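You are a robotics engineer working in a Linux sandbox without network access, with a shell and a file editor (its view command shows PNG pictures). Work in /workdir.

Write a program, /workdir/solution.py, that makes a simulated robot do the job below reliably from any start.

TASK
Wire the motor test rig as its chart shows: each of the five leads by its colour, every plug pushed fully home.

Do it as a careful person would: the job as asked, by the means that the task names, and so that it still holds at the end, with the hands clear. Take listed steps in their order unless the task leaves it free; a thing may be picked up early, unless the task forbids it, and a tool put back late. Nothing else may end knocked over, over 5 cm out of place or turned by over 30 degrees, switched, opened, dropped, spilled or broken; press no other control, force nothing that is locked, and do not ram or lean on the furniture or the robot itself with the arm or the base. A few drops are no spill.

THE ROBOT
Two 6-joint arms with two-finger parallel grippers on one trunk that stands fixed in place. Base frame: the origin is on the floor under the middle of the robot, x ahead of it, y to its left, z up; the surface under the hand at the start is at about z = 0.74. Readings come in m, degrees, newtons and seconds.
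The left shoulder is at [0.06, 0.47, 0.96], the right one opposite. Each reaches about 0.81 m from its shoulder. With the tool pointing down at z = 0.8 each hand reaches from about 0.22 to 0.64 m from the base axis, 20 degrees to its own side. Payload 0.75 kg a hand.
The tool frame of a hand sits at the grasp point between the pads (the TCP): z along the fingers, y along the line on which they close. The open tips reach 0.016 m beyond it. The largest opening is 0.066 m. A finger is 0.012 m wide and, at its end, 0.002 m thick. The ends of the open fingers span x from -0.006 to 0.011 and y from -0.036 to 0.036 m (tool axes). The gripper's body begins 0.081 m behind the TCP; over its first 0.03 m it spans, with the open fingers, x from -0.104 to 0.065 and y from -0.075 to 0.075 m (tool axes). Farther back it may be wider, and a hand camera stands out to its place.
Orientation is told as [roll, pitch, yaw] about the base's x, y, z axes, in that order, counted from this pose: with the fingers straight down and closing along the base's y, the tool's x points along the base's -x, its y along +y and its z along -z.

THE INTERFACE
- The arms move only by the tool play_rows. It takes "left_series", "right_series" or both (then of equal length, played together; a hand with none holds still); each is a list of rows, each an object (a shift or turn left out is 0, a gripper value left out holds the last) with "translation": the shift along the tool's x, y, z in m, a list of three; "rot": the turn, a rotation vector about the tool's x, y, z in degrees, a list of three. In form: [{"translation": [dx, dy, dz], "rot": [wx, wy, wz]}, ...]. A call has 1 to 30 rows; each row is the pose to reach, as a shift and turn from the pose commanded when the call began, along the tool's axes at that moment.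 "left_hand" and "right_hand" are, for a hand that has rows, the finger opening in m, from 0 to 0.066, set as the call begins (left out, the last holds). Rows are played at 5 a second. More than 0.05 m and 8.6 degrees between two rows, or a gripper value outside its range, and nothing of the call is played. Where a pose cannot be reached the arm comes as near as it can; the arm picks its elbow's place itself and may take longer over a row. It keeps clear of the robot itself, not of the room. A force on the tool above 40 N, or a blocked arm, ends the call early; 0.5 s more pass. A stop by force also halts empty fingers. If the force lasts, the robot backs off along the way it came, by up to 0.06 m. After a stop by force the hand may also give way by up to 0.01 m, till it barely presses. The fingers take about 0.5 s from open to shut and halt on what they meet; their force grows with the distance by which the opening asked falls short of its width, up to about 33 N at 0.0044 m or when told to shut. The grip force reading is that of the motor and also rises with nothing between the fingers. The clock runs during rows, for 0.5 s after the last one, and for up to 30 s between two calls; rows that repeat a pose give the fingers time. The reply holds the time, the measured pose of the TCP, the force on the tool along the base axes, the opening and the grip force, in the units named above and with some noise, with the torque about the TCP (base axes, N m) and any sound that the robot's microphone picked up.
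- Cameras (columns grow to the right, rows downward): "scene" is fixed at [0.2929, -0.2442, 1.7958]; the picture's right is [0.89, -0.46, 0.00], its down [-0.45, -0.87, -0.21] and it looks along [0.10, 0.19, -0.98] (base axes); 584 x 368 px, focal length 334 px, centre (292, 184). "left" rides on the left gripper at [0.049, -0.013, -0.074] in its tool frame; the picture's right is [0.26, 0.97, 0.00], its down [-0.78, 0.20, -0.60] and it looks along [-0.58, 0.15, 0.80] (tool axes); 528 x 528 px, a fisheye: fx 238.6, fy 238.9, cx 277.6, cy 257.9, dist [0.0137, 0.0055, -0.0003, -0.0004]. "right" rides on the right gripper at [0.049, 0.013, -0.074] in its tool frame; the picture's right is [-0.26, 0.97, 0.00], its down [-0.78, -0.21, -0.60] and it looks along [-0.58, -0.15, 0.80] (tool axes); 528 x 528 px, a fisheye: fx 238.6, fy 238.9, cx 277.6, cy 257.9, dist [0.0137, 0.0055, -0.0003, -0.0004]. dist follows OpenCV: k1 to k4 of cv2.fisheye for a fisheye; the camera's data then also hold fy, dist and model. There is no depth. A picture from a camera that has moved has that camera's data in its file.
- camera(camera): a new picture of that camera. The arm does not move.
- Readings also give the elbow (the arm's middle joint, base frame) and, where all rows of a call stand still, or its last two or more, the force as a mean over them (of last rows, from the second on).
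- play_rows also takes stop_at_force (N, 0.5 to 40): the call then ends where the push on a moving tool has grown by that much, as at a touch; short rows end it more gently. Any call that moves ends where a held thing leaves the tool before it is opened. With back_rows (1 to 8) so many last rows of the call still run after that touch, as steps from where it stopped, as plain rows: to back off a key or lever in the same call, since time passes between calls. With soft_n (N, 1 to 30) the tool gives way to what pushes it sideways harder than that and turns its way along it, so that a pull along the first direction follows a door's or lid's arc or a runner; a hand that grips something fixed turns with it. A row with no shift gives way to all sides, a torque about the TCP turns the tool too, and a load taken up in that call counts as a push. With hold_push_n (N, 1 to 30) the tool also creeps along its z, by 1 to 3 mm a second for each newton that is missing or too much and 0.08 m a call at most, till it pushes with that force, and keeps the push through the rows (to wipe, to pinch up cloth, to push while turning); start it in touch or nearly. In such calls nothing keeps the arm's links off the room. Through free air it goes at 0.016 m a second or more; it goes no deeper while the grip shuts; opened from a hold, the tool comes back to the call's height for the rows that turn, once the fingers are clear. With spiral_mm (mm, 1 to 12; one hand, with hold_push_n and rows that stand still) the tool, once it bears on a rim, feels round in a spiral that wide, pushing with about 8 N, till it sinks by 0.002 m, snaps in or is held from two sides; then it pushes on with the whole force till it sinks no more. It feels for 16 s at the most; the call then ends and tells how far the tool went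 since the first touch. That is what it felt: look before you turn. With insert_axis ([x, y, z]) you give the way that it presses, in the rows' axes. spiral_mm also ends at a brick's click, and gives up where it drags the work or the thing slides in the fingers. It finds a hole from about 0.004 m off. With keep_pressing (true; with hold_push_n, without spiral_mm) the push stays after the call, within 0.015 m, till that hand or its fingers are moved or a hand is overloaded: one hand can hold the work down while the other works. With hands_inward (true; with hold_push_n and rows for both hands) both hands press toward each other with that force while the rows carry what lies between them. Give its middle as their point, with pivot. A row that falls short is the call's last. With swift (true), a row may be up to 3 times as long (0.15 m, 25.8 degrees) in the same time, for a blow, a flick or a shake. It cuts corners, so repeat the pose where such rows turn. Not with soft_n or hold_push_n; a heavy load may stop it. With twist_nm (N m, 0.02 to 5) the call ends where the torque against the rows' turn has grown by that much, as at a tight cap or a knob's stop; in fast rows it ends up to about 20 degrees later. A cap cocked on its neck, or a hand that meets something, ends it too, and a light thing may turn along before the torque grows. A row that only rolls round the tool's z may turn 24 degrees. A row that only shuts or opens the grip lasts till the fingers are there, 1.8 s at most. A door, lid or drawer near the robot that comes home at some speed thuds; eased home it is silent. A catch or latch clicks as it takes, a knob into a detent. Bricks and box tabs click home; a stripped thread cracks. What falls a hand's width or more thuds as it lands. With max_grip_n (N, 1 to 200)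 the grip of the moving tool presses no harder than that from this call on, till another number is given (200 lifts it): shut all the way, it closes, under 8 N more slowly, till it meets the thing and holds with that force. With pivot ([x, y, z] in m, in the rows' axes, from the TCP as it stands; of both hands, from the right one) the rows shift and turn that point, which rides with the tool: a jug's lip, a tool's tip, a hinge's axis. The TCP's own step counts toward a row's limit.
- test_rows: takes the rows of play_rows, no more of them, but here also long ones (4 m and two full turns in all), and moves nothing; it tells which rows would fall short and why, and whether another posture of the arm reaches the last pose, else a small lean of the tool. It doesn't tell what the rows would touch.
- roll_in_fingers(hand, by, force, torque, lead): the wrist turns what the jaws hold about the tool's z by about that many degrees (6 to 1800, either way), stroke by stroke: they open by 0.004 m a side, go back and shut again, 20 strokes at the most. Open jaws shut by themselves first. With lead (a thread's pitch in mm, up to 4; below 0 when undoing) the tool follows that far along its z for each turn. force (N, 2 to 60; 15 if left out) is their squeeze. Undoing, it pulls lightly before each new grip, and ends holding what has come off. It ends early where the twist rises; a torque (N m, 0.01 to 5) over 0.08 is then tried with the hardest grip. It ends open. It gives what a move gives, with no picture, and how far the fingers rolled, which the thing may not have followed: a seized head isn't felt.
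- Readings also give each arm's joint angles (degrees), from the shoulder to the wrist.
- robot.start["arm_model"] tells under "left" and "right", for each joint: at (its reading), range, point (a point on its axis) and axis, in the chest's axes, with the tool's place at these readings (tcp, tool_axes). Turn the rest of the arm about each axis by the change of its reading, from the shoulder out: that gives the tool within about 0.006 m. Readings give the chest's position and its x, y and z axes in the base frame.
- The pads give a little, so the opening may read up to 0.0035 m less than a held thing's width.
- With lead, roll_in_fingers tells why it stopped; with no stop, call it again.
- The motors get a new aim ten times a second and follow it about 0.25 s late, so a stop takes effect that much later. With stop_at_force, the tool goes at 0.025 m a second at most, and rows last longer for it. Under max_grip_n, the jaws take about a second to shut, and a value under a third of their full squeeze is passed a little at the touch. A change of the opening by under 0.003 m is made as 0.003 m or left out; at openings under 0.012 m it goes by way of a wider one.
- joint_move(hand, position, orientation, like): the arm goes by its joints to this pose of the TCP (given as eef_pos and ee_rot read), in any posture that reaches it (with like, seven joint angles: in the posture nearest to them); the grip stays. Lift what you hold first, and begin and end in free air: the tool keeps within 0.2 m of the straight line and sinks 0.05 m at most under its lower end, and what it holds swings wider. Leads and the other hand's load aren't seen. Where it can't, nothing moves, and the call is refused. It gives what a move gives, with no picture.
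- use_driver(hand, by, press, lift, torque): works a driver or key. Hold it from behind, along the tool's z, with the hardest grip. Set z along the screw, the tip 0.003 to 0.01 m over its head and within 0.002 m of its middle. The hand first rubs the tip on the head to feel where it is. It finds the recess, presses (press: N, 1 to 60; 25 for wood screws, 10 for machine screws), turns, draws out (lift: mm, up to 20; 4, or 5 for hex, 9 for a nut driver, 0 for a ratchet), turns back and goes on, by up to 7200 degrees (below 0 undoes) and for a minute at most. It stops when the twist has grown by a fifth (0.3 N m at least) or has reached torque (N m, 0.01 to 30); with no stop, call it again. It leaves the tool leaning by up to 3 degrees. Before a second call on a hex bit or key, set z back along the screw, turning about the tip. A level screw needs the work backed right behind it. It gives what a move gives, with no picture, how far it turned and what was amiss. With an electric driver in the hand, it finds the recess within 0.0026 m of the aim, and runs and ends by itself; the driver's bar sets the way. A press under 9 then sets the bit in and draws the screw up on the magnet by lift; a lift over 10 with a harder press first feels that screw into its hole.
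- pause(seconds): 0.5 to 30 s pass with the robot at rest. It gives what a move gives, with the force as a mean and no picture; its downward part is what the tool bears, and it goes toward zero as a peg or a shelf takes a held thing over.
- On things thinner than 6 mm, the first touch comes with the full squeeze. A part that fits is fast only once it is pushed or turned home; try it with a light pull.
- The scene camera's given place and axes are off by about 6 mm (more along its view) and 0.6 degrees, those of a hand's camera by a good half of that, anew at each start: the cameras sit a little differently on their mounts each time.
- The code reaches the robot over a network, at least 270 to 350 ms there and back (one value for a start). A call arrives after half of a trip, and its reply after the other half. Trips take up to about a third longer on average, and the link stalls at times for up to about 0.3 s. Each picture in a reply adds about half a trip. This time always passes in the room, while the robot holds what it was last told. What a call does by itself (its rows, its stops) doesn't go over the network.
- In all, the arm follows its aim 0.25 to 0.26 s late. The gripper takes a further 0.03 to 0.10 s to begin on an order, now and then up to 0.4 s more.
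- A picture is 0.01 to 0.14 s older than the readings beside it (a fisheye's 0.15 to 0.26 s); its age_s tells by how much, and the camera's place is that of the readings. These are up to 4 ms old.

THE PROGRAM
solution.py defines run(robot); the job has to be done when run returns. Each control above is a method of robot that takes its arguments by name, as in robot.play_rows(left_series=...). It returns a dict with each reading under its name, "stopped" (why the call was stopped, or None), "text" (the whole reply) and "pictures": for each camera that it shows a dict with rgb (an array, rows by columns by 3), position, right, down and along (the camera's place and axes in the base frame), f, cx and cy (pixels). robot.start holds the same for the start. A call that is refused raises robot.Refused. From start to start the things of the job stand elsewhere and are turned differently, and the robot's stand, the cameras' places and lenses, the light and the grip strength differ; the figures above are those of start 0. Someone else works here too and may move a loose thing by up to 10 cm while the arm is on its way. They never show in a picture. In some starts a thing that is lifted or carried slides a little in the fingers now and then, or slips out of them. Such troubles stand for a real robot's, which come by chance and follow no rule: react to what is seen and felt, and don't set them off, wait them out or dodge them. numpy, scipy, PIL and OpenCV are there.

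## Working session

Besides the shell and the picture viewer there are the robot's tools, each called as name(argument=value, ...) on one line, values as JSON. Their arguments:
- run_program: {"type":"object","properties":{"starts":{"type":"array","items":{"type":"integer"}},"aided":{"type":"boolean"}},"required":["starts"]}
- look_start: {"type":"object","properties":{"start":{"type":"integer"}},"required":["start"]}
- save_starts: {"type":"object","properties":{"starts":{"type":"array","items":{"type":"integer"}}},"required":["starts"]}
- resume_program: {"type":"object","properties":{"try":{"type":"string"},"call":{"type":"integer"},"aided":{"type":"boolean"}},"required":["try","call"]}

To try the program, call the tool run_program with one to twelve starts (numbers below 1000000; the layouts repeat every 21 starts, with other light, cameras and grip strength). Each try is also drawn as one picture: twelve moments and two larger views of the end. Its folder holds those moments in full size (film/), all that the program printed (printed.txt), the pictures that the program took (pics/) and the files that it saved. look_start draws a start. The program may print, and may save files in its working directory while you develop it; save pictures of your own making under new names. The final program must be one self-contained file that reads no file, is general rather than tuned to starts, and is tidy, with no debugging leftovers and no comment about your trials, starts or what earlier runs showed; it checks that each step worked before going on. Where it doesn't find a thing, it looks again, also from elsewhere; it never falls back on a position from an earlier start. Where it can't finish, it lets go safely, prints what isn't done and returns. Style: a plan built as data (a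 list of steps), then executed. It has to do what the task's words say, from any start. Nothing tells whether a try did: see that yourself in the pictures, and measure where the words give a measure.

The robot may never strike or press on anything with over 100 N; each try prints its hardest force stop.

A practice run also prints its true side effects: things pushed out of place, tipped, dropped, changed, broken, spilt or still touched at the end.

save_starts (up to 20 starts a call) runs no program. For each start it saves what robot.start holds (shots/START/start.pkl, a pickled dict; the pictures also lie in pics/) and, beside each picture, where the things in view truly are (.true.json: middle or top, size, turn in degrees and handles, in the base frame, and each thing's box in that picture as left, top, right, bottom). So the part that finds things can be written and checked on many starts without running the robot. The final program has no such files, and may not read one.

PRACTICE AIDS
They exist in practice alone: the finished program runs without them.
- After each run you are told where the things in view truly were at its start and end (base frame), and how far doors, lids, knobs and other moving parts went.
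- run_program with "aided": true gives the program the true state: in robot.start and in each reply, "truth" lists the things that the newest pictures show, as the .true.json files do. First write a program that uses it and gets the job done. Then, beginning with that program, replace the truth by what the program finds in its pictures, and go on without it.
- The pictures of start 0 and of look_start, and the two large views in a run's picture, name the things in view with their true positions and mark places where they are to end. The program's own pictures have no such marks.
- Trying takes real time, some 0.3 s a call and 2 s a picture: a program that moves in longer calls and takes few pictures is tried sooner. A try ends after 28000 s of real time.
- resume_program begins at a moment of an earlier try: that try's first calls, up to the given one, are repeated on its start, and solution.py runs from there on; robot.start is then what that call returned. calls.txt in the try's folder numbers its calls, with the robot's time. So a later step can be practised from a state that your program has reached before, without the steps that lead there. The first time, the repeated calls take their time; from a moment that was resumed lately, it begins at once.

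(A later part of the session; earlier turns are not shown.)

run_program(starts=[52,54,49,42,43,44,46,53,55,56,60,61], aided=true)

```text
start 52: the program ran to its end; ended at 820 s after 416 calls; force stops 0; side effects: none; picture: runs/016_start52/film.png
truly, at the start (base frame, m): red test lead middle [0.333, -0.043, 0.742]; red test plug middle [0.451, 0.011, 0.746], turned 95.0 degrees; red test plug middle [0.458, -0.077, 0.746], turned 94.0 degrees; yellow test lead middle [0.343, -0.198, 0.743]; yellow test plug middle [0.465, -0.175, 0.746], turned 78.0 degrees; yellow test plug middle [0.462, -0.262, 0.746], turned 81.0 degrees; black test lead middle [0.352, 0.161, 0.742]; black test plug middle [0.473, 0.207, 0.746], turned 91.0 degrees; black test plug middle [0.475, 0.119, 0.746], turned 91.0 degrees; blue test lead middle [0.296, -0.378, 0.742]; blue test plug middle [0.415, -0.327, 0.746], turned 93.0 degrees; blue test plug middle [0.42, -0.414, 0.746], turned 93.0 degrees; purple test lead middle [0.309, -0.196, 0.745]; purple test plug middle [0.41, -0.122, 0.746], turned 106.0 degrees; purple test plug middle [0.442, -0.204, 0.746], turned 101.0 degrees
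truly, at the end (base frame, m): red test lead middle [0.411, 0.096, 0.762]; red test plug middle [0.529, 0.129, 0.788], turned 90.0 degrees; red test plug middle [0.529, 0.062, 0.788], turned 90.0 degrees; yellow test lead middle [0.411, -0.089, 0.764]; yellow test plug middle [0.529, -0.026, 0.788], turned 90.0 degrees; yellow test plug middle [0.528, -0.135, 0.788], turned 90.0 degrees; black test lead middle [0.428, 0.046, 0.767]; black test plug middle [0.529, 0.177, 0.788], turned 90.0 degrees; black test plug middle [0.529, -0.091, 0.788], turned 90.0 degrees; blue test lead middle [0.411, -0.232, 0.765]; blue test plug middle [0.529, -0.179, 0.788], turned 90.0 degrees; blue test plug middle [0.529, -0.289, 0.788], turned 90.0 degrees; purple test lead middle [0.411, -0.283, 0.763]; purple test plug middle [0.529, -0.223, 0.788], turned 90.0 degrees; purple test plug middle [0.529, -0.335, 0.788], turned 90.0 degrees
wire black: no snap was heard, so the plug needs a closer look
wire black: no snap was heard, so the plug needs a closer look
All ten plugs are home.

start 54: the program ran to its end; ended at 699 s after 358 calls; force stops 1, the hardest at 40 N; side effects: none; picture: runs/016_start54/film.png
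truly, at the start (base frame, m): red test lead middle [0.273, 0.032, 0.744]; red test plug middle [0.395, 0.049, 0.746], turned 77.0 degrees; red test plug middle [0.388, -0.041, 0.746], turned 70.0 degrees; yellow test lead middle [0.267, -0.08, 0.742]; yellow test plug middle [0.39, -0.12, 0.746], turned 52.0 degrees; yellow test plug middle [0.336, -0.19, 0.746], turned 52.0 degrees; black test lead middle [0.305, 0.238, 0.742]; black test plug middle [0.43, 0.271, 0.746], turned 85.0 degrees; black test plug middle [0.423, 0.184, 0.746], turned 85.0 degrees; blue test lead middle [0.294, -0.368, 0.742]; blue test plug middle [0.364, -0.259, 0.746], turned 127.0 degrees; blue test plug middle [0.418, -0.329, 0.746], turned 127.0 degrees; purple test lead middle [0.306, 0.042, 0.742]; purple test plug middle [0.422, 0.099, 0.746], turned 91.0 degrees; purple test plug middle [0.431, 0.006, 0.746], turned 95.0 degrees
truly, at the end (base frame, m): red test lead middle [0.361, 0.133, 0.761]; red test plug middle [0.479, 0.179, 0.788], turned 91.0 degrees; red test plug middle [0.479, 0.112, 0.788], turned 90.0 degrees; yellow test lead middle [0.383, -0.04, 0.773]; yellow test plug middle [0.479, 0.023, 0.788], turned 92.0 degrees; yellow test plug middle [0.478, -0.085, 0.788], turned 90.0 degrees; black test lead middle [0.377, 0.093, 0.769]; black test plug middle [0.479, 0.227, 0.788], turned 90.0 degrees; black test plug middle [0.479, -0.041, 0.788], turned 90.0 degrees; blue test lead middle [0.36, -0.189, 0.764]; blue test plug middle [0.479, -0.129, 0.788], turned 90.0 degrees; blue test plug middle [0.478, -0.239, 0.788], turned 90.0 degrees; purple test lead middle [0.426, -0.146, 0.786]; purple test plug middle [0.478, -0.173, 0.788], turned 89.0 degrees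; purple test plug middle [0.479, -0.284, 0.788], turned 88.0 degrees
wire red: stopped in row 17 (left hand): the force on the tool passed its limit at 40 N (the readings are from after the stop); the commanded pose is now the measured one
All ten plugs are home.

start 49: the program ran to its end; ended at 539 s after 294 calls; force stops 0; side effects: none; picture: runs/016_start49/film.png
truly, at the start (base frame, m): red test lead middle [0.262, 0.085, 0.742]; red test plug middle [0.382, 0.131, 0.746], turned 91.0 degrees; red test plug middle [0.384, 0.043, 0.746], turned 91.0 degrees; yellow test lead middle [0.354, -0.162, 0.742]; yellow test plug middle [0.478, -0.124, 0.746], turned 88.0 degrees; yellow test plug middle [0.474, -0.211, 0.746], turned 88.0 degrees; black test lead middle [0.348, 0.197, 0.742]; black test plug middle [0.469, 0.213, 0.746], turned 85.0 degrees; black test plug middle [0.462, 0.125, 0.746], turned 85.0 degrees; blue test lead middle [0.359, -0.294, 0.742]; blue test plug middle [0.488, -0.284, 0.746], turned 75.0 degrees; blue test plug middle [0.465, -0.369, 0.746], turned 75.0 degrees; purple test lead middle [0.31, -0.109, 0.744]; purple test plug middle [0.438, -0.087, 0.746], turned 80.0 degrees; purple test plug middle [0.422, -0.173, 0.746], turned 80.0 degrees
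truly, at the end (base frame, m): red test lead middle [0.411, 0.14, 0.763]; red test plug middle [0.529, 0.179, 0.788], turned 90.0 degrees; red test plug middle [0.529, 0.112, 0.788], turned 90.0 degrees; yellow test lead middle [0.427, -0.076, 0.766]; yellow test plug middle [0.529, 0.024, 0.788], turned 91.0 degrees; yellow test plug middle [0.529, -0.085, 0.788], turned 90.0 degrees; black test lead middle [0.428, 0.099, 0.769]; black test plug middle [0.529, 0.227, 0.788], turned 90.0 degrees; black test plug middle [0.529, -0.041, 0.788], turned 90.0 degrees; blue test lead middle [0.413, -0.2, 0.761]; blue test plug middle [0.529, -0.129, 0.788], turned 90.0 degrees; blue test plug middle [0.529, -0.239, 0.788], turned 90.0 degrees; purple test lead middle [0.432, -0.178, 0.766]; purple test plug middle [0.529, -0.173, 0.788], turned 90.0 degrees; purple test plug middle [0.529, -0.285, 0.788], turned 90.0 degrees
All ten plugs are home.

start 42: the program ran to its end; ended at 607 s after 320 calls; force stops 0; side effects: none; picture: runs/016_start42/film.png
truly, at the start (base frame, m): red test lead middle [0.371, 0.125, 0.742]; red test plug middle [0.494, 0.167, 0.746], turned 89.0 degrees; red test plug middle [0.492, 0.079, 0.746], turned 89.0 degrees; yellow test lead middle [0.277, -0.172, 0.743]; yellow test plug middle [0.39, -0.125, 0.746], turned 87.0 degrees; yellow test plug middle [0.406, -0.212, 0.746], turned 92.0 degrees; black test lead middle [0.333, 0.279, 0.742]; black test plug middle [0.461, 0.262, 0.746], turned 63.0 degrees; black test plug middle [0.421, 0.184, 0.746], turned 63.0 degrees; blue test lead middle [0.266, -0.186, 0.744]; blue test plug middle [0.395, -0.177, 0.746], turned 77.0 degrees; blue test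 plug middle [0.371, -0.261, 0.746], turned 77.0 degrees; purple test lead middle [0.365, -0.097, 0.742]; purple test plug middle [0.482, -0.146, 0.746], turned 86.0 degrees
truly, at the end (base frame, m): red test lead middle [0.41, 0.139, 0.763]; red test plug middle [0.529, 0.179, 0.788], turned 90.0 degrees; red test plug middle [0.529, 0.112, 0.788], turned 90.0 degrees; yellow test lead middle [0.422, -0.07, 0.769]; yellow test plug middle [0.529, 0.024, 0.788], turned 91.0 degrees; yellow test plug middle [0.529, -0.085, 0.788], turned 91.0 degrees; black test lead middle [0.427, 0.094, 0.77]; black test plug middle [0.529, 0.227, 0.788], turned 90.0 degrees; black test plug middle [0.529, -0.04, 0.788], turned 89.0 degrees; blue test lead middle [0.413, -0.192, 0.763]; blue test plug middle [0.529, -0.129, 0.788], turned 90.0 degrees; blue test plug middle [0.529, -0.239, 0.788], turned 90.0 degrees; purple test lead middle [0.416, -0.204, 0.765]; purple test plug middle [0.529, -0.173, 0.788], turned 90.0 degrees; purple test plug middle [0.529, -0.285, 0.788], turned 90.0 degrees
All ten plugs are home.

start 43: the program ran to its end; ended at 598 s after 307 calls; force stops 0; side effects: none; picture: runs/016_start43/film.png
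truly, at the start (base frame, m): red test lead middle [0.3, 0.11, 0.744]; red test plug middle [0.432, 0.098, 0.746], turned 66.0 degrees; red test plug middle [0.384, 0.012, 0.746], turned 65.0 degrees; yellow test lead middle [0.304, -0.088, 0.742]; yellow test plug middle [0.432, -0.063, 0.746], turned 81.0 degrees; yellow test plug middle [0.418, -0.15, 0.746], turned 81.0 degrees; black test lead middle [0.366, 0.146, 0.743]; black test plug middle [0.451, 0.244, 0.746], turned 119.0 degrees; black test plug middle [0.494, 0.167, 0.746], turned 119.0 degrees; blue test lead middle [0.286, -0.263, 0.742]; blue test plug middle [0.409, -0.22, 0.746], turned 90.0 degrees; blue test plug middle [0.408, -0.308, 0.746], turned 90.0 degrees; purple test lead middle [0.33, 0.015, 0.742]; purple test plug middle [0.452, 0.059, 0.746], turned 90.0 degrees; purple test plug middle [0.452, -0.029, 0.746], turned 90.0 degrees
truly, at the end (base frame, m): red test lead middle [0.411, 0.195, 0.761]; red test plug middle [0.529, 0.229, 0.788], turned 90.0 degrees; red test plug middle [0.529, 0.162, 0.788], turned 90.0 degrees; yellow test lead middle [0.443, -0.043, 0.772]; yellow test plug middle [0.529, 0.074, 0.788], turned 91.0 degrees; yellow test plug middle [0.529, -0.035, 0.788], turned 91.0 degrees; black test lead middle [0.428, 0.144, 0.766]; black test plug middle [0.529, 0.277, 0.788], turned 90.0 degrees; black test plug middle [0.529, 0.009, 0.788], turned 90.0 degrees; blue test lead middle [0.411, -0.132, 0.761]; blue test plug middle [0.529, -0.079, 0.788], turned 90.0 degrees; blue test plug middle [0.529, -0.189, 0.788], turned 90.0 degrees; purple test lead middle [0.432, -0.126, 0.771]; purple test plug middle [0.528, -0.123, 0.788], turned 91.0 degrees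; purple test plug middle [0.529, -0.235, 0.788], turned 89.0 degrees
All ten plugs are home.

start 44: the program ran to its end; ended at 687 s after 363 calls; force stops 0; side effects: none; picture: runs/016_start44/film.png
truly, at the start (base frame, m): red test lead middle [0.373, 0.167, 0.742]; red test plug middle [0.496, 0.209, 0.746], turned 89.0 degrees; red test plug middle [0.494, 0.121, 0.746], turned 89.0 degrees; yellow test lead middle [0.294, -0.106, 0.742]; yellow test plug middle [0.424, -0.1, 0.746], turned 73.0 degrees; yellow test plug middle [0.398, -0.184, 0.746], turned 73.0 degrees; black test lead middle [0.342, 0.316, 0.742]; black test plug middle [0.444, 0.395, 0.746], turned 108.0 degrees; black test plug middle [0.471, 0.312, 0.746], turned 108.0 degrees; blue test lead middle [0.298, -0.241, 0.742]; blue test plug middle [0.427, -0.256, 0.746], turned 63.0 degrees; blue test plug middle [0.388, -0.335, 0.746], turned 63.0 degrees; purple test lead middle [0.285, 0.018, 0.742]; purple test plug middle [0.41, 0.051, 0.746], turned 85.0 degrees; purple test plug middle [0.402, -0.037, 0.746], turned 85.0 degrees
truly, at the end (base frame, m): red test lead middle [0.41, 0.193, 0.764]; red test plug middle [0.529, 0.229, 0.788], turned 90.0 degrees; red test plug middle [0.529, 0.162, 0.788], turned 90.0 degrees; yellow test lead middle [0.429, -0.027, 0.769]; yellow test plug middle [0.529, 0.074, 0.788], turned 91.0 degrees; yellow test plug middle [0.529, -0.035, 0.788], turned 90.0 degrees; black test lead middle [0.429, 0.143, 0.765]; black test plug middle [0.529, 0.277, 0.788], turned 90.0 degrees; black test plug middle [0.529, 0.009, 0.788], turned 90.0 degrees; blue test lead middle [0.411, -0.131, 0.762]; blue test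 plug middle [0.529, -0.079, 0.788], turned 90.0 degrees; blue test plug middle [0.529, -0.189, 0.788], turned 90.0 degrees; purple test lead middle [0.412, -0.164, 0.766]; purple test plug middle [0.529, -0.123, 0.788], turned 90.0 degrees; purple test plug middle [0.529, -0.235, 0.788], turned 90.0 degrees
wire black: the pin doesn't find the hole
All ten plugs are home.

start 46: the program ran to its end; ended at 695 s after 357 calls; force stops 0; side effects: none; picture: runs/016_start46/film.png
truly, at the start (base frame, m): red test lead middle [0.35, 0.182, 0.742]; red test plug middle [0.478, 0.202, 0.746], turned 79.0 degrees; red test plug middle [0.461, 0.116, 0.746], turned 79.0 degrees; yellow test lead middle [0.287, -0.167, 0.743]; yellow test plug middle [0.399, -0.098, 0.746], turned 104.0 degrees; yellow test plug middle [0.414, -0.184, 0.746], turned 101.0 degrees; black test lead middle [0.355, 0.366, 0.742]; black test plug middle [0.483, 0.389, 0.746], turned 80.0 degrees; black test plug middle [0.468, 0.302, 0.746], turned 80.0 degrees; blue test lead middle [0.333, -0.25, 0.743]; blue test plug middle [0.46, -0.232, 0.746], turned 77.0 degrees; blue test plug middle [0.444, -0.319, 0.746], turned 78.0 degrees; purple test lead middle [0.364, 0.015, 0.742]; purple test plug middle [0.478, 0.078, 0.746], turned 99.0 degrees; purple test plug middle [0.492, -0.009, 0.746], turned 99.0 degrees
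truly, at the end (base frame, m): red test lead middle [0.411, 0.2, 0.763]; red test plug middle [0.529, 0.229, 0.788], turned 90.0 degrees; red test plug middle [0.529, 0.162, 0.788], turned 90.0 degrees; yellow test lead middle [0.439, -0.03, 0.769]; yellow test plug middle [0.528, 0.074, 0.788], turned 91.0 degrees; yellow test plug middle [0.528, -0.035, 0.788], turned 91.0 degrees; black test lead middle [0.427, 0.144, 0.77]; black test plug middle [0.529, 0.277, 0.788], turned 90.0 degrees; black test plug middle [0.529, 0.009, 0.788], turned 89.0 degrees; blue test lead middle [0.413, -0.131, 0.759]; blue test plug middle [0.529, -0.079, 0.788], turned 90.0 degrees; blue test plug middle [0.529, -0.189, 0.788], turned 90.0 degrees; purple test lead middle [0.419, -0.148, 0.768]; purple test plug middle [0.529, -0.123, 0.788], turned 90.0 degrees; purple test plug middle [0.529, -0.235, 0.788], turned 90.0 degrees
wire purple: no snap was heard, so the plug needs a closer look
All ten plugs are home.

start 53: the program ran to its end; ended at 707 s after 354 calls; force stops 0; side effects: none; picture: runs/016_start53/film.png
truly, at the start (base frame, m): red test lead middle [0.256, 0.071, 0.742]; red test plug middle [0.364, 0.141, 0.746], turned 95.0 degrees; red test plug middle [0.385, 0.054, 0.746], turned 102.0 degrees; yellow test lead middle [0.259, -0.13, 0.742]; yellow test plug middle [0.348, -0.036, 0.746], turned 116.0 degrees; yellow test plug middle [0.387, -0.115, 0.746], turned 116.0 degrees; black test lead middle [0.286, 0.212, 0.742]; black test plug middle [0.367, 0.315, 0.746], turned 121.0 degrees; black test plug middle [0.412, 0.239, 0.746], turned 121.0 degrees; blue test lead middle [0.264, -0.251, 0.742]; blue test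 plug middle [0.387, -0.213, 0.746], turned 88.0 degrees; blue test plug middle [0.383, -0.3, 0.746], turned 88.0 degrees; purple test lead middle [0.268, 0.14, 0.745]; purple test plug middle [0.392, 0.179, 0.746], turned 89.0 degrees; purple test plug middle [0.387, 0.092, 0.746], turned 85.0 degrees
truly, at the end (base frame, m): red test lead middle [0.361, 0.239, 0.764]; red test plug middle [0.479, 0.279, 0.788], turned 90.0 degrees; red test plug middle [0.479, 0.212, 0.788], turned 90.0 degrees; yellow test lead middle [0.404, 0.013, 0.776]; yellow test plug middle [0.479, 0.124, 0.788], turned 90.0 degrees; yellow test plug middle [0.479, 0.015, 0.788], turned 90.0 degrees; black test lead middle [0.377, 0.193, 0.77]; black test plug middle [0.479, 0.327, 0.788], turned 90.0 degrees; black test plug middle [0.479, 0.059, 0.788], turned 90.0 degrees; blue test lead middle [0.361, -0.082, 0.762]; blue test plug middle [0.479, -0.029, 0.788], turned 90.0 degrees; blue test plug middle [0.479, -0.139, 0.788], turned 90.0 degrees; purple test lead middle [0.362, -0.116, 0.765]; purple test plug middle [0.479, -0.073, 0.788], turned 90.0 degrees; purple test plug middle [0.479, -0.185, 0.788], turned 90.0 degrees
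wire purple: no snap was heard, so the plug needs a closer look
All ten plugs are home.

start 55: the program ran to its end; ended at 580 s after 301 calls; force stops 0; side effects: none; picture: runs/016_start55/film.png
truly, at the start (base frame, m): red test lead middle [0.284, 0.189, 0.742]; red test plug middle [0.409, 0.221, 0.746], turned 84.0 degrees; red test plug middle [0.401, 0.133, 0.746], turned 84.0 degrees; yellow test lead middle [0.334, 0.009, 0.743]; yellow test plug middle [0.464, 0.009, 0.746], turned 71.0 degrees; yellow test plug middle [0.423, -0.095, 0.746], turned 57.0 degrees; black test lead middle [0.325, 0.325, 0.742]; black test plug middle [0.452, 0.347, 0.746], turned 80.0 degrees; black test plug middle [0.437, 0.261, 0.746], turned 80.0 degrees; blue test lead middle [0.323, -0.125, 0.742]; blue test plug middle [0.452, -0.134, 0.746], turned 66.0 degrees; blue test plug middle [0.416, -0.214, 0.746], turned 66.0 degrees; purple test lead middle [0.328, 0.018, 0.744]; purple test plug middle [0.442, 0.09, 0.746], turned 100.0 degrees; purple test plug middle [0.456, -0.031, 0.746], turned 90.0 degrees
truly, at the end (base frame, m): red test lead middle [0.41, 0.193, 0.764]; red test plug middle [0.529, 0.229, 0.788], turned 90.0 degrees; red test plug middle [0.529, 0.162, 0.788], turned 90.0 degrees; yellow test lead middle [0.454, -0.037, 0.776]; yellow test plug middle [0.529, 0.074, 0.788], turned 91.0 degrees; yellow test plug middle [0.529, -0.035, 0.788], turned 90.0 degrees; black test lead middle [0.428, 0.142, 0.766]; black test plug middle [0.529, 0.277, 0.788], turned 90.0 degrees; black test plug middle [0.528, 0.009, 0.788], turned 89.0 degrees; blue test lead middle [0.411, -0.137, 0.762]; blue test plug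 middle [0.529, -0.079, 0.788], turned 90.0 degrees; blue test plug middle [0.529, -0.189, 0.788], turned 90.0 degrees; purple test lead middle [0.413, -0.164, 0.764]; purple test plug middle [0.529, -0.123, 0.788], turned 90.0 degrees; purple test plug middle [0.529, -0.235, 0.788], turned 90.0 degrees
All ten plugs are home.

start 56: the program ran to its end; ended at 590 s after 304 calls; force stops 0; side effects: none; picture: runs/016_start56/film.png
truly, at the start (base frame, m): red test lead middle [0.347, 0.099, 0.742]; red test plug middle [0.442, 0.179, 0.746], turned 117.0 degrees; red test plug middle [0.481, 0.101, 0.746], turned 117.0 degrees; yellow test lead middle [0.347, -0.239, 0.742]; yellow test plug middle [0.462, -0.179, 0.746], turned 98.0 degrees; yellow test plug middle [0.474, -0.267, 0.746], turned 99.0 degrees; black test lead middle [0.331, 0.323, 0.742]; black test plug middle [0.46, 0.311, 0.746], turned 65.0 degrees; black test plug middle [0.422, 0.231, 0.746], turned 65.0 degrees; blue test lead middle [0.258, -0.224, 0.743]; blue test plug middle [0.342, -0.125, 0.746], turned 120.0 degrees; blue test plug middle [0.386, -0.201, 0.746], turned 120.0 degrees; purple test lead middle [0.308, -0.019, 0.742]; purple test plug middle [0.407, 0.065, 0.746], turned 110.0 degrees; purple test plug middle [0.437, -0.017, 0.746], turned 110.0 degrees
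truly, at the end (base frame, m): red test lead middle [0.41, 0.202, 0.764]; red test plug middle [0.529, 0.229, 0.788], turned 90.0 degrees; red test plug middle [0.528, 0.162, 0.788], turned 90.0 degrees; yellow test lead middle [0.448, -0.046, 0.77]; yellow test plug middle [0.529, 0.074, 0.788], turned 91.0 degrees; yellow test plug middle [0.529, -0.035, 0.788], turned 91.0 degrees; black test lead middle [0.427, 0.144, 0.769]; black test plug middle [0.529, 0.277, 0.788], turned 90.0 degrees; black test plug middle [0.529, 0.009, 0.788], turned 90.0 degrees; blue test lead middle [0.429, -0.151, 0.763]; blue test plug middle [0.529, -0.189, 0.788], turned 90.0 degrees; blue test plug middle [0.529, -0.079, 0.788], turned 90.0 degrees; purple test lead middle [0.432, -0.127, 0.768]; purple test plug middle [0.529, -0.123, 0.788], turned 90.0 degrees; purple test plug middle [0.529, -0.235, 0.788], turned 89.0 degrees
All ten plugs are home.

start 60: the program ran to its end; ended at 581 s after 299 calls; force stops 0; side effects: none; picture: runs/016_start60/film.png
truly, at the start (base frame, m): red test lead middle [0.274, 0.197, 0.742]; red test plug middle [0.4, 0.168, 0.746], turned 57.0 degrees; red test plug middle [0.352, 0.094, 0.746], turned 57.0 degrees; yellow test lead middle [0.291, -0.14, 0.744]; yellow test plug middle [0.385, -0.047, 0.746], turned 110.0 degrees; yellow test plug middle [0.427, -0.156, 0.746], turned 100.0 degrees; black test lead middle [0.265, 0.335, 0.742]; black test plug middle [0.394, 0.337, 0.746], turned 71.0 degrees; black test plug middle [0.366, 0.254, 0.746], turned 71.0 degrees; blue test lead middle [0.266, -0.278, 0.742]; blue test plug middle [0.368, -0.199, 0.746], turned 108.0 degrees; blue test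 plug middle [0.395, -0.283, 0.746], turned 108.0 degrees; purple test lead middle [0.36, -0.037, 0.742]; purple test plug middle [0.468, -0.08, 0.746], turned 104.0 degrees
truly, at the end (base frame, m): red test lead middle [0.411, 0.188, 0.763]; red test plug middle [0.529, 0.229, 0.788], turned 90.0 degrees; red test plug middle [0.528, 0.162, 0.788], turned 90.0 degrees; yellow test lead middle [0.42, -0.014, 0.767]; yellow test plug middle [0.529, 0.074, 0.788], turned 90.0 degrees; yellow test plug middle [0.529, -0.035, 0.788], turned 90.0 degrees; black test lead middle [0.426, 0.143, 0.771]; black test plug middle [0.529, 0.277, 0.788], turned 90.0 degrees; black test plug middle [0.529, 0.009, 0.788], turned 89.0 degrees; blue test lead middle [0.412, -0.136, 0.761]; blue test plug middle [0.529, -0.079, 0.788], turned 90.0 degrees; blue test plug middle [0.529, -0.189, 0.788], turned 90.0 degrees; purple test lead middle [0.417, -0.15, 0.766]; purple test plug middle [0.529, -0.123, 0.788], turned 90.0 degrees
All ten plugs are home.

start 61: the program ran to its end; ended at 585 s after 306 calls; force stops 0; side effects: none; picture: runs/016_start61/film.png
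truly, at the start (base frame, m): red test lead middle [0.367, 0.098, 0.742]; red test plug middle [0.446, 0.201, 0.746], turned 123.0 degrees; red test plug middle [0.493, 0.127, 0.746], turned 123.0 degrees; yellow test lead middle [0.314, -0.116, 0.742]; yellow test plug middle [0.443, -0.104, 0.746], turned 75.0 degrees; yellow test plug middle [0.421, -0.189, 0.746], turned 75.0 degrees; black test lead middle [0.356, 0.324, 0.742]; black test plug middle [0.482, 0.35, 0.746], turned 82.0 degrees; black test plug middle [0.47, 0.263, 0.746], turned 82.0 degrees; blue test lead middle [0.33, -0.255, 0.742]; blue test plug middle [0.459, -0.27, 0.746], turned 63.0 degrees; blue test plug middle [0.419, -0.349, 0.746], turned 63.0 degrees; purple test lead middle [0.302, -0.009, 0.744]; purple test plug middle [0.419, 0.031, 0.746], turned 89.0 degrees; purple test plug middle [0.428, -0.045, 0.746], turned 92.0 degrees
truly, at the end (base frame, m): red test lead middle [0.41, 0.193, 0.764]; red test plug middle [0.529, 0.229, 0.788], turned 90.0 degrees; red test plug middle [0.529, 0.162, 0.788], turned 90.0 degrees; yellow test lead middle [0.432, -0.031, 0.771]; yellow test plug middle [0.529, 0.074, 0.788], turned 90.0 degrees; yellow test plug middle [0.529, -0.035, 0.788], turned 90.0 degrees; black test lead middle [0.428, 0.142, 0.765]; black test plug middle [0.529, 0.277, 0.788], turned 90.0 degrees; black test plug middle [0.529, 0.009, 0.788], turned 89.0 degrees; blue test lead middle [0.411, -0.131, 0.763]; blue test plug middle [0.529, -0.079, 0.788], turned 90.0 degrees; blue test plug middle [0.529, -0.189, 0.788], turned 90.0 degrees; purple test lead middle [0.411, -0.168, 0.766]; purple test plug middle [0.529, -0.123, 0.788], turned 90.0 degrees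; purple test plug middle [0.529, -0.235, 0.788], turned 90.0 degrees
wire blue: no snap was heard, so the plug needs a closer look
All ten plugs are home.
```

```bash
cd /workdir; ls; ls dev dev/parts; wc -l dev/parts/*; cat dev/mk.sh
```

```text
dev
pics
runs
shots
solution.py
start0
v
dev:
__pycache__
b2.sh
ba.pkl
ba.py
bench.pkl
bench.py
brief.sh
caught.pkl
core.py
e50.py
e51.py
e60.py
e61.py
e62.py
e63.py
e64.py
e65.py
ed.py
edit1.py
edit2.py
edit3.py
exp6.py
exp7.py
fing.py
geo.py
held.pkl
inhand.pkl
kinfit.py
lay.pkl
lib.py
lk.py
loc.pkl
logger.py
mk.sh
mos.npy
parts
parts_v1
parts_v2
parts_v3
parts_v4
parts_v5
push.py
push2.py
rigs.pkl
scale.py
seat.pkl
sh.py
showb.py
spy.py
stiff.py
t1.py
t10.py
t11.py
t12.py
t13.py
t14.py
t15.py
t16.py
t17.py
t18.py
t19.py
t2.py
t20.py
t21.py
t22.py
t23.py
t24.py
t25.py
t26.py
t27.py
t28.py
t29.py
t3.py
t30.py
t31.py
t32.py
t33.py
t34.py
t35.py
t36.py
t37.py
t38.py
t39.py
t4.py
t40.py
t41.py
t42.py
t43.py
t44.py
t45.py
t46.py
t47.py
t48.py
t49.py
t5.py
t50.py
t51.py
t52.py
t53.py
t54.py
t55.py
t56.py
t6.py
t7.py
t8.py
t9.py
t_cal.py

dev/parts:
00_head.py
10_geometry.py
20_kinematics.py
30_calibration.py
35_plugs.py
37_leads.py
40_arm.py
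50_job.py
   36 dev/parts/00_head.py
  135 dev/parts/10_geometry.py
   85 dev/parts/20_kinematics.py
  245 dev/parts/30_calibration.py
  290 dev/parts/35_plugs.py
   70 dev/parts/37_leads.py
  197 dev/parts/40_arm.py
  650 dev/parts/50_job.py
 1708 total
#!/bin/bash
cd /workdir/dev; cat parts/*.py > ../solution.py
[ "$1" = final ] || cat logger.py >> ../solution.py
python -m py_compile ../solution.py && wc -l ../solution.py; rm -rf ../__pycache__
```

```bash
cd /workdir; cat dev/parts/00_head* dev/parts/10_geometry* dev/parts/20_kin*
```

```text
"""Wire the motor test rig: five leads, ten plugs, thirteen sockets in a row.

Everything is reckoned in the rig's frame: the origin lies on the mat under the middle of the
face plates, x points into the rig, y to the left and z up. The hand cameras find that frame
and, with each picture of the rig, calibrate the soft arms against it.
"""
from collections import Counter, namedtuple
from itertools import product

import cv2
import numpy as np
from scipy.ndimage import gaussian_filter, map_coordinates
from scipy.spatial.transform import Rotation

HANDS = ("left", "right")
SIDE = {"left": 1, "right": -1}

# The chart: which two sockets each lead joins.
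CHART = {"red": ("SUPPLY PLUS", "AMMETER 10 A"),
         "yellow": ("AMMETER COM", "CONTROLLER POWER"),
         "black": ("SUPPLY MINUS", "CONTROLLER GND"),
         "blue": ("CONTROLLER OUT A", "MOTOR A"),
         "purple": ("CONTROLLER OUT B", "MOTOR B")}

# The rig's front, from left to right.
SOCKETS = ("SUPPLY EARTH", "SUPPLY MINUS", "SUPPLY PLUS", "AMMETER 10 A", "AMMETER mA", "AMMETER COM",
           "CONTROLLER GND", "CONTROLLER POWER", "CONTROLLER OUT A", "CONTROLLER OUT B",
           "MOTOR A", "MOTOR B", "MOTOR TACHO")
SOCKETS_OF = {colour: sorted(map(SOCKETS.index, names)) for colour, names in CHART.items()}
WIRING = {socket: colour for colour, sockets in SOCKETS_OF.items() for socket in sockets}
SOCKET_Y = (303 - np.array([0, 48, 96, 163, 207, 251, 316, 360, 404, 448, 514, 560, 606])) / 1000
SOCKET_X, SOCKET_Z, SOCKET_RADIUS = -0.0009, 0.048, 0.0107
HOLE_Z, RED_SOCKET = 0.0484, 2
FRAMED_PLATES = ((0.1623, 0.0297), (0.0084, -0.1664), (-0.1877, -0.3262))
PLATE_Z = (0.005, 0.0741)


# ---------------------------------------------------------------- geometry

def turn(rotvec):
    return cv2.Rodrigues(np.asarray(rotvec, float))[0]


def turn_of(matrix):
    return Rotation.from_matrix(matrix).as_rotvec()


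def about_x(angle):
    c, s = np.cos(angle), np.sin(angle)
    return np.array([[1, 0, 0], [0, c, -s], [0, s, c]])


def about_y(angle):
    c, s = np.cos(angle), np.sin(angle)
    return np.array([[c, 0, s], [0, 1, 0], [-s, 0, c]])


def about_z(angle):
    c, s = np.cos(angle), np.sin(angle)
    return np.array([[c, -s, 0], [s, c, 0], [0, 0, 1.0]])


def unit(vectors):
    return vectors / (np.linalg.norm(vectors, axis=-1, keepdims=True) + 1e-12)


def wrap(angle):
    return (angle + np.pi) % (2 * np.pi) - np.pi


class Pose:
    """A place p and axes R (as columns)."""

    def __init__(self, p, R):
        self.p, self.R = np.asarray(p, float), R

    def __matmul__(self, other):
        return Pose(self.p + self.R @ other.p, self.R @ other.R)

    def inverse(self):
        return Pose(-self.R.T @ self.p, self.R.T)

    def apply(self, points):
        return self.p + np.asarray(points) @ self.R.T

    def shifted(self, shift):
        return Pose(self.p + shift, self.R)

    def nudged(self, step):
        """Shifted by step[:3] and turned about its own place by the rotation vector step[3:]."""
        return Pose(self.p + step[:3], turn(step[3:6]) @ self.R)

    def step_to(self, other):
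        return np.r_[other.p - self.p, turn_of(other.R @ self.R.T)]


class View:
    """A picture, its lens and the pose of its camera."""

    def __init__(self, picture, pose=None):
        self.picture, self.rgb = picture, picture["rgb"]
        self.focal = np.array([picture["f"], picture.get("fy", picture["f"])])
        self.centre = np.array([picture["cx"], picture["cy"]])
        self.dist = picture.get("dist")
        if pose is None:
            u, _, vt = np.linalg.svd(np.array([picture["right"], picture["down"], picture["along"]]).T)
            pose = Pose(picture["position"], u @ vt)
        self.pose = pose

    def at(self, pose):
        return View(self.picture, pose)

    def project(self, points):
        q = (np.asarray(points) - self.pose.p) @ self.pose.R
        if self.dist is None:
            return q[..., :2] / np.maximum(q[..., 2:], 1e-3) * self.focal + self.centre
        radius = np.hypot(q[..., 0], q[..., 1]) + 1e-12
        angle = np.arctan2(radius, q[..., 2])
        k, a2 = self.dist, angle * angle
        bent = angle * (1 + a2 * (k[0] + a2 * (k[1] + a2 * (k[2] + a2 * k[3]))))
        return q[..., :2] * (bent / radius)[..., None] * self.focal + self.centre

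    def covers(self, pixels):
        size = np.array(self.rgb.shape[1::-1])
        inside = np.all((pixels > 3) & (pixels < size - 4), axis=-1)
        if self.dist is None:
            return inside
        return inside & (np.linalg.norm(pixels - self.centre, axis=-1) < 1.1 * self.focal[0])


def sample(image, pixels):
    pixels = pixels.astype(np.float32)
    return cv2.remap(image, pixels[..., 0], pixels[..., 1], cv2.INTER_LINEAR)


Outline = namedtuple("Outline", "points along lighter")


def find_edges(view, image, outline, reach):
    """Seek a dark-to-light edge within reach pixels of each outline point: found, pixel, normal."""
    pixels = view.project(outline.points)
    tangent = unit(view.project(outline.points + 1e-4 * unit(outline.along)) - pixels)
    normal = np.stack([-tangent[:, 1], tangent[:, 0]], 1)
    spread = ((view.project(outline.points + 1e-4 * unit(outline.lighter)) - pixels) * normal).sum(1)
    normal *= np.where(spread < 0, -1, 1)[:, None]
    offsets = np.arange(-reach - 1.5, reach + 1.6, 0.5)
    probes = (pixels[:, None, None] + offsets[None, :, None, None] * normal[:, None, None]
              + np.array([-1, 0, 1])[None, None, :, None] * tangent[:, None, None])
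    profile = map_coordinates(image, [probes[..., 1], probes[..., 0]], order=1).mean(2)
    contrast = (profile[:, 4:] - profile[:, :-4]) / (profile[:, 4:] + profile[:, :-4] + 12)
    slope, offsets = profile[:, 3:-1] - profile[:, 1:-3], offsets[2:-2]
    best = 1 + np.argmax((slope * (contrast > 0.1) * (1 - 0.4 * (offsets / reach) ** 2))[:, 1:-1], 1)
    rows = np.arange(len(pixels))
    before, peak, after = (slope[rows, best + k] for k in (-1, 0, 1))
    offset = offsets[best] + 0.5 * np.clip(0.5 * (before - after) / np.minimum(before - 2 * peak + after, -1e-3), -1, 1)
    found = ((contrast[rows, best] > 0.1) & (peak >= np.maximum(before, after))
             & (np.abs(spread) > 0.045) & view.covers(pixels))
    return found, pixels + offset[:, None] * normal, normal


def robust_fit(residuals, start, mean, prior, scale, rounds=4):
    """Gauss-Newton with Cauchy weights and a Gaussian prior: estimate, data's information, residuals."""
    x = np.array(start, float)
    for _ in range(rounds):
        r = residuals(x)
        jacobian = np.stack([(residuals(x + 1e-6 * e) - r) / 1e-6 for e in np.eye(len(x))], 1)
        weighted = jacobian.T / (scale ** 2 + r ** 2)
        information = weighted @ jacobian
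        x = x - np.linalg.solve(information + prior, weighted @ r + prior @ (x - mean))
    return x, information, residuals(x)


# ---------------------------------------------------------------- the arms' kinematics

DOWN = np.diag([-1.0, 1.0, -1.0])
UPPER_ARM, FOREARM, HAND_LENGTH = np.array([0.0595, 0, 0.3]), 0.3, 0.1997
FULL_STRETCH = 0.597
STIFFNESS = np.array([60, 190, 200, 34, 90, 6.0])
JOINT_RANGE = np.radians([[-170, 170], [-100, 67], [5, 172], [-165, 165], [0, 122], [-168, 168]])


def tool_axes(yaw, tilt, roll=0.0):
    """Fingers leaning forward by tilt, rolled about the forward line, which heads along yaw (radians)."""
    return about_z(yaw) @ about_x(roll) @ about_y(-tilt) @ DOWN


def shoulder_of(hand):
    return np.array([0.06, 0.47 * SIDE[hand], 0.96])


def linkage(hand, q):
    """The tool's pose in the base frame, and a point on each joint's axis and its direction."""
    sign, shoulder = -SIDE[hand], shoulder_of(hand)
    waist = about_z(sign * q[0])
    elbow = shoulder + waist @ about_y(q[1]) @ UPPER_ARM
    forearm = waist @ about_y(q[1] + q[2]) @ about_z(sign * q[3])
    wrist = elbow + FOREARM * forearm[:, 2]
    R = forearm @ about_y(q[4]) @ about_z(sign * q[5])
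    points = np.array([shoulder, shoulder, elbow, wrist, wrist, wrist])
    axes = np.array([[0, 0, sign], waist[:, 1], waist[:, 1], sign * forearm[:, 2], forearm[:, 1], sign * R[:, 2]])
    return Pose(wrist + HAND_LENGTH * R[:, 2], R), points, axes


def forward(hand, q):
    return linkage(hand, q)[0]


def jacobian(hand, q):
    pose, points, axes = linkage(hand, q)
    return np.vstack([np.cross(axes, pose.p - points).T, axes.T])


def gravity_load(hand, q):
    """Roughly the torque (N m) that the arm's weight puts on each joint."""
    pose, points, axes = linkage(hand, q)
    weights = (((points[1] + points[2]) / 2, 7.8, 2), ((points[2] + points[3]) / 2, 6.9, 3),
               (pose.apply([-0.01, 0, -0.11]), 7.8, 6))
    load = np.zeros(6)
    for centre, weight, joints in weights:
        lever = centre - points[:joints]
        load[:joints] += weight * (axes[:joints, 1] * lever[:, 0] - axes[:joints, 0] * lever[:, 1])
    return load


def wrist_of(hand, q):
    """The wrist's centre, from the shoulder."""
    return linkage(hand, q)[1][3] - shoulder_of(hand)


def reach_for(hand, wrist):
    """The first three joint angles that put the wrist there, elbow up; stretched if it is too far."""
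    upper = np.linalg.norm(UPPER_ARM)
    span = np.clip(np.linalg.norm(wrist), 0.05, FULL_STRETCH)
    azimuth, lean = np.arctan2(wrist[1], wrist[0]), np.arctan2(np.hypot(wrist[0], wrist[1]), wrist[2])
    first = lean - np.arccos((upper ** 2 + span ** 2 - FOREARM ** 2) / (2 * upper * span))
    first -= np.arctan2(UPPER_ARM[0], UPPER_ARM[2])
    second = lean + np.arccos((FOREARM ** 2 + span ** 2 - upper ** 2) / (2 * FOREARM * span))
    return np.array([-SIDE[hand] * azimuth, first, second - first])


def inverse(hand, pose):
    """Joint angles for a tool pose in the base frame."""
    sign, arm = -SIDE[hand], reach_for(hand, pose.p - HAND_LENGTH * pose.R[:, 2] - shoulder_of(hand))
    M = (about_z(sign * arm[0]) @ about_y(arm[1] + arm[2])).T @ pose.R
    return np.r_[arm, sign * np.arctan2(M[1, 2], M[0, 2]), np.arccos(np.clip(M[2, 2], -1, 1)),
                 sign * np.arctan2(M[2, 1], -M[2, 0])]


def within_range(q):
    return bool(np.all((q > JOINT_RANGE[:, 0]) & (q < JOINT_RANGE[:, 1])))


def read_pose(reply, hand):
    angles = Rotation.from_euler("xyz", reply[hand + "_ee_rot"], degrees=True)
    return Pose(reply[hand + "_eef_pos"], angles.as_matrix() @ DOWN)
```

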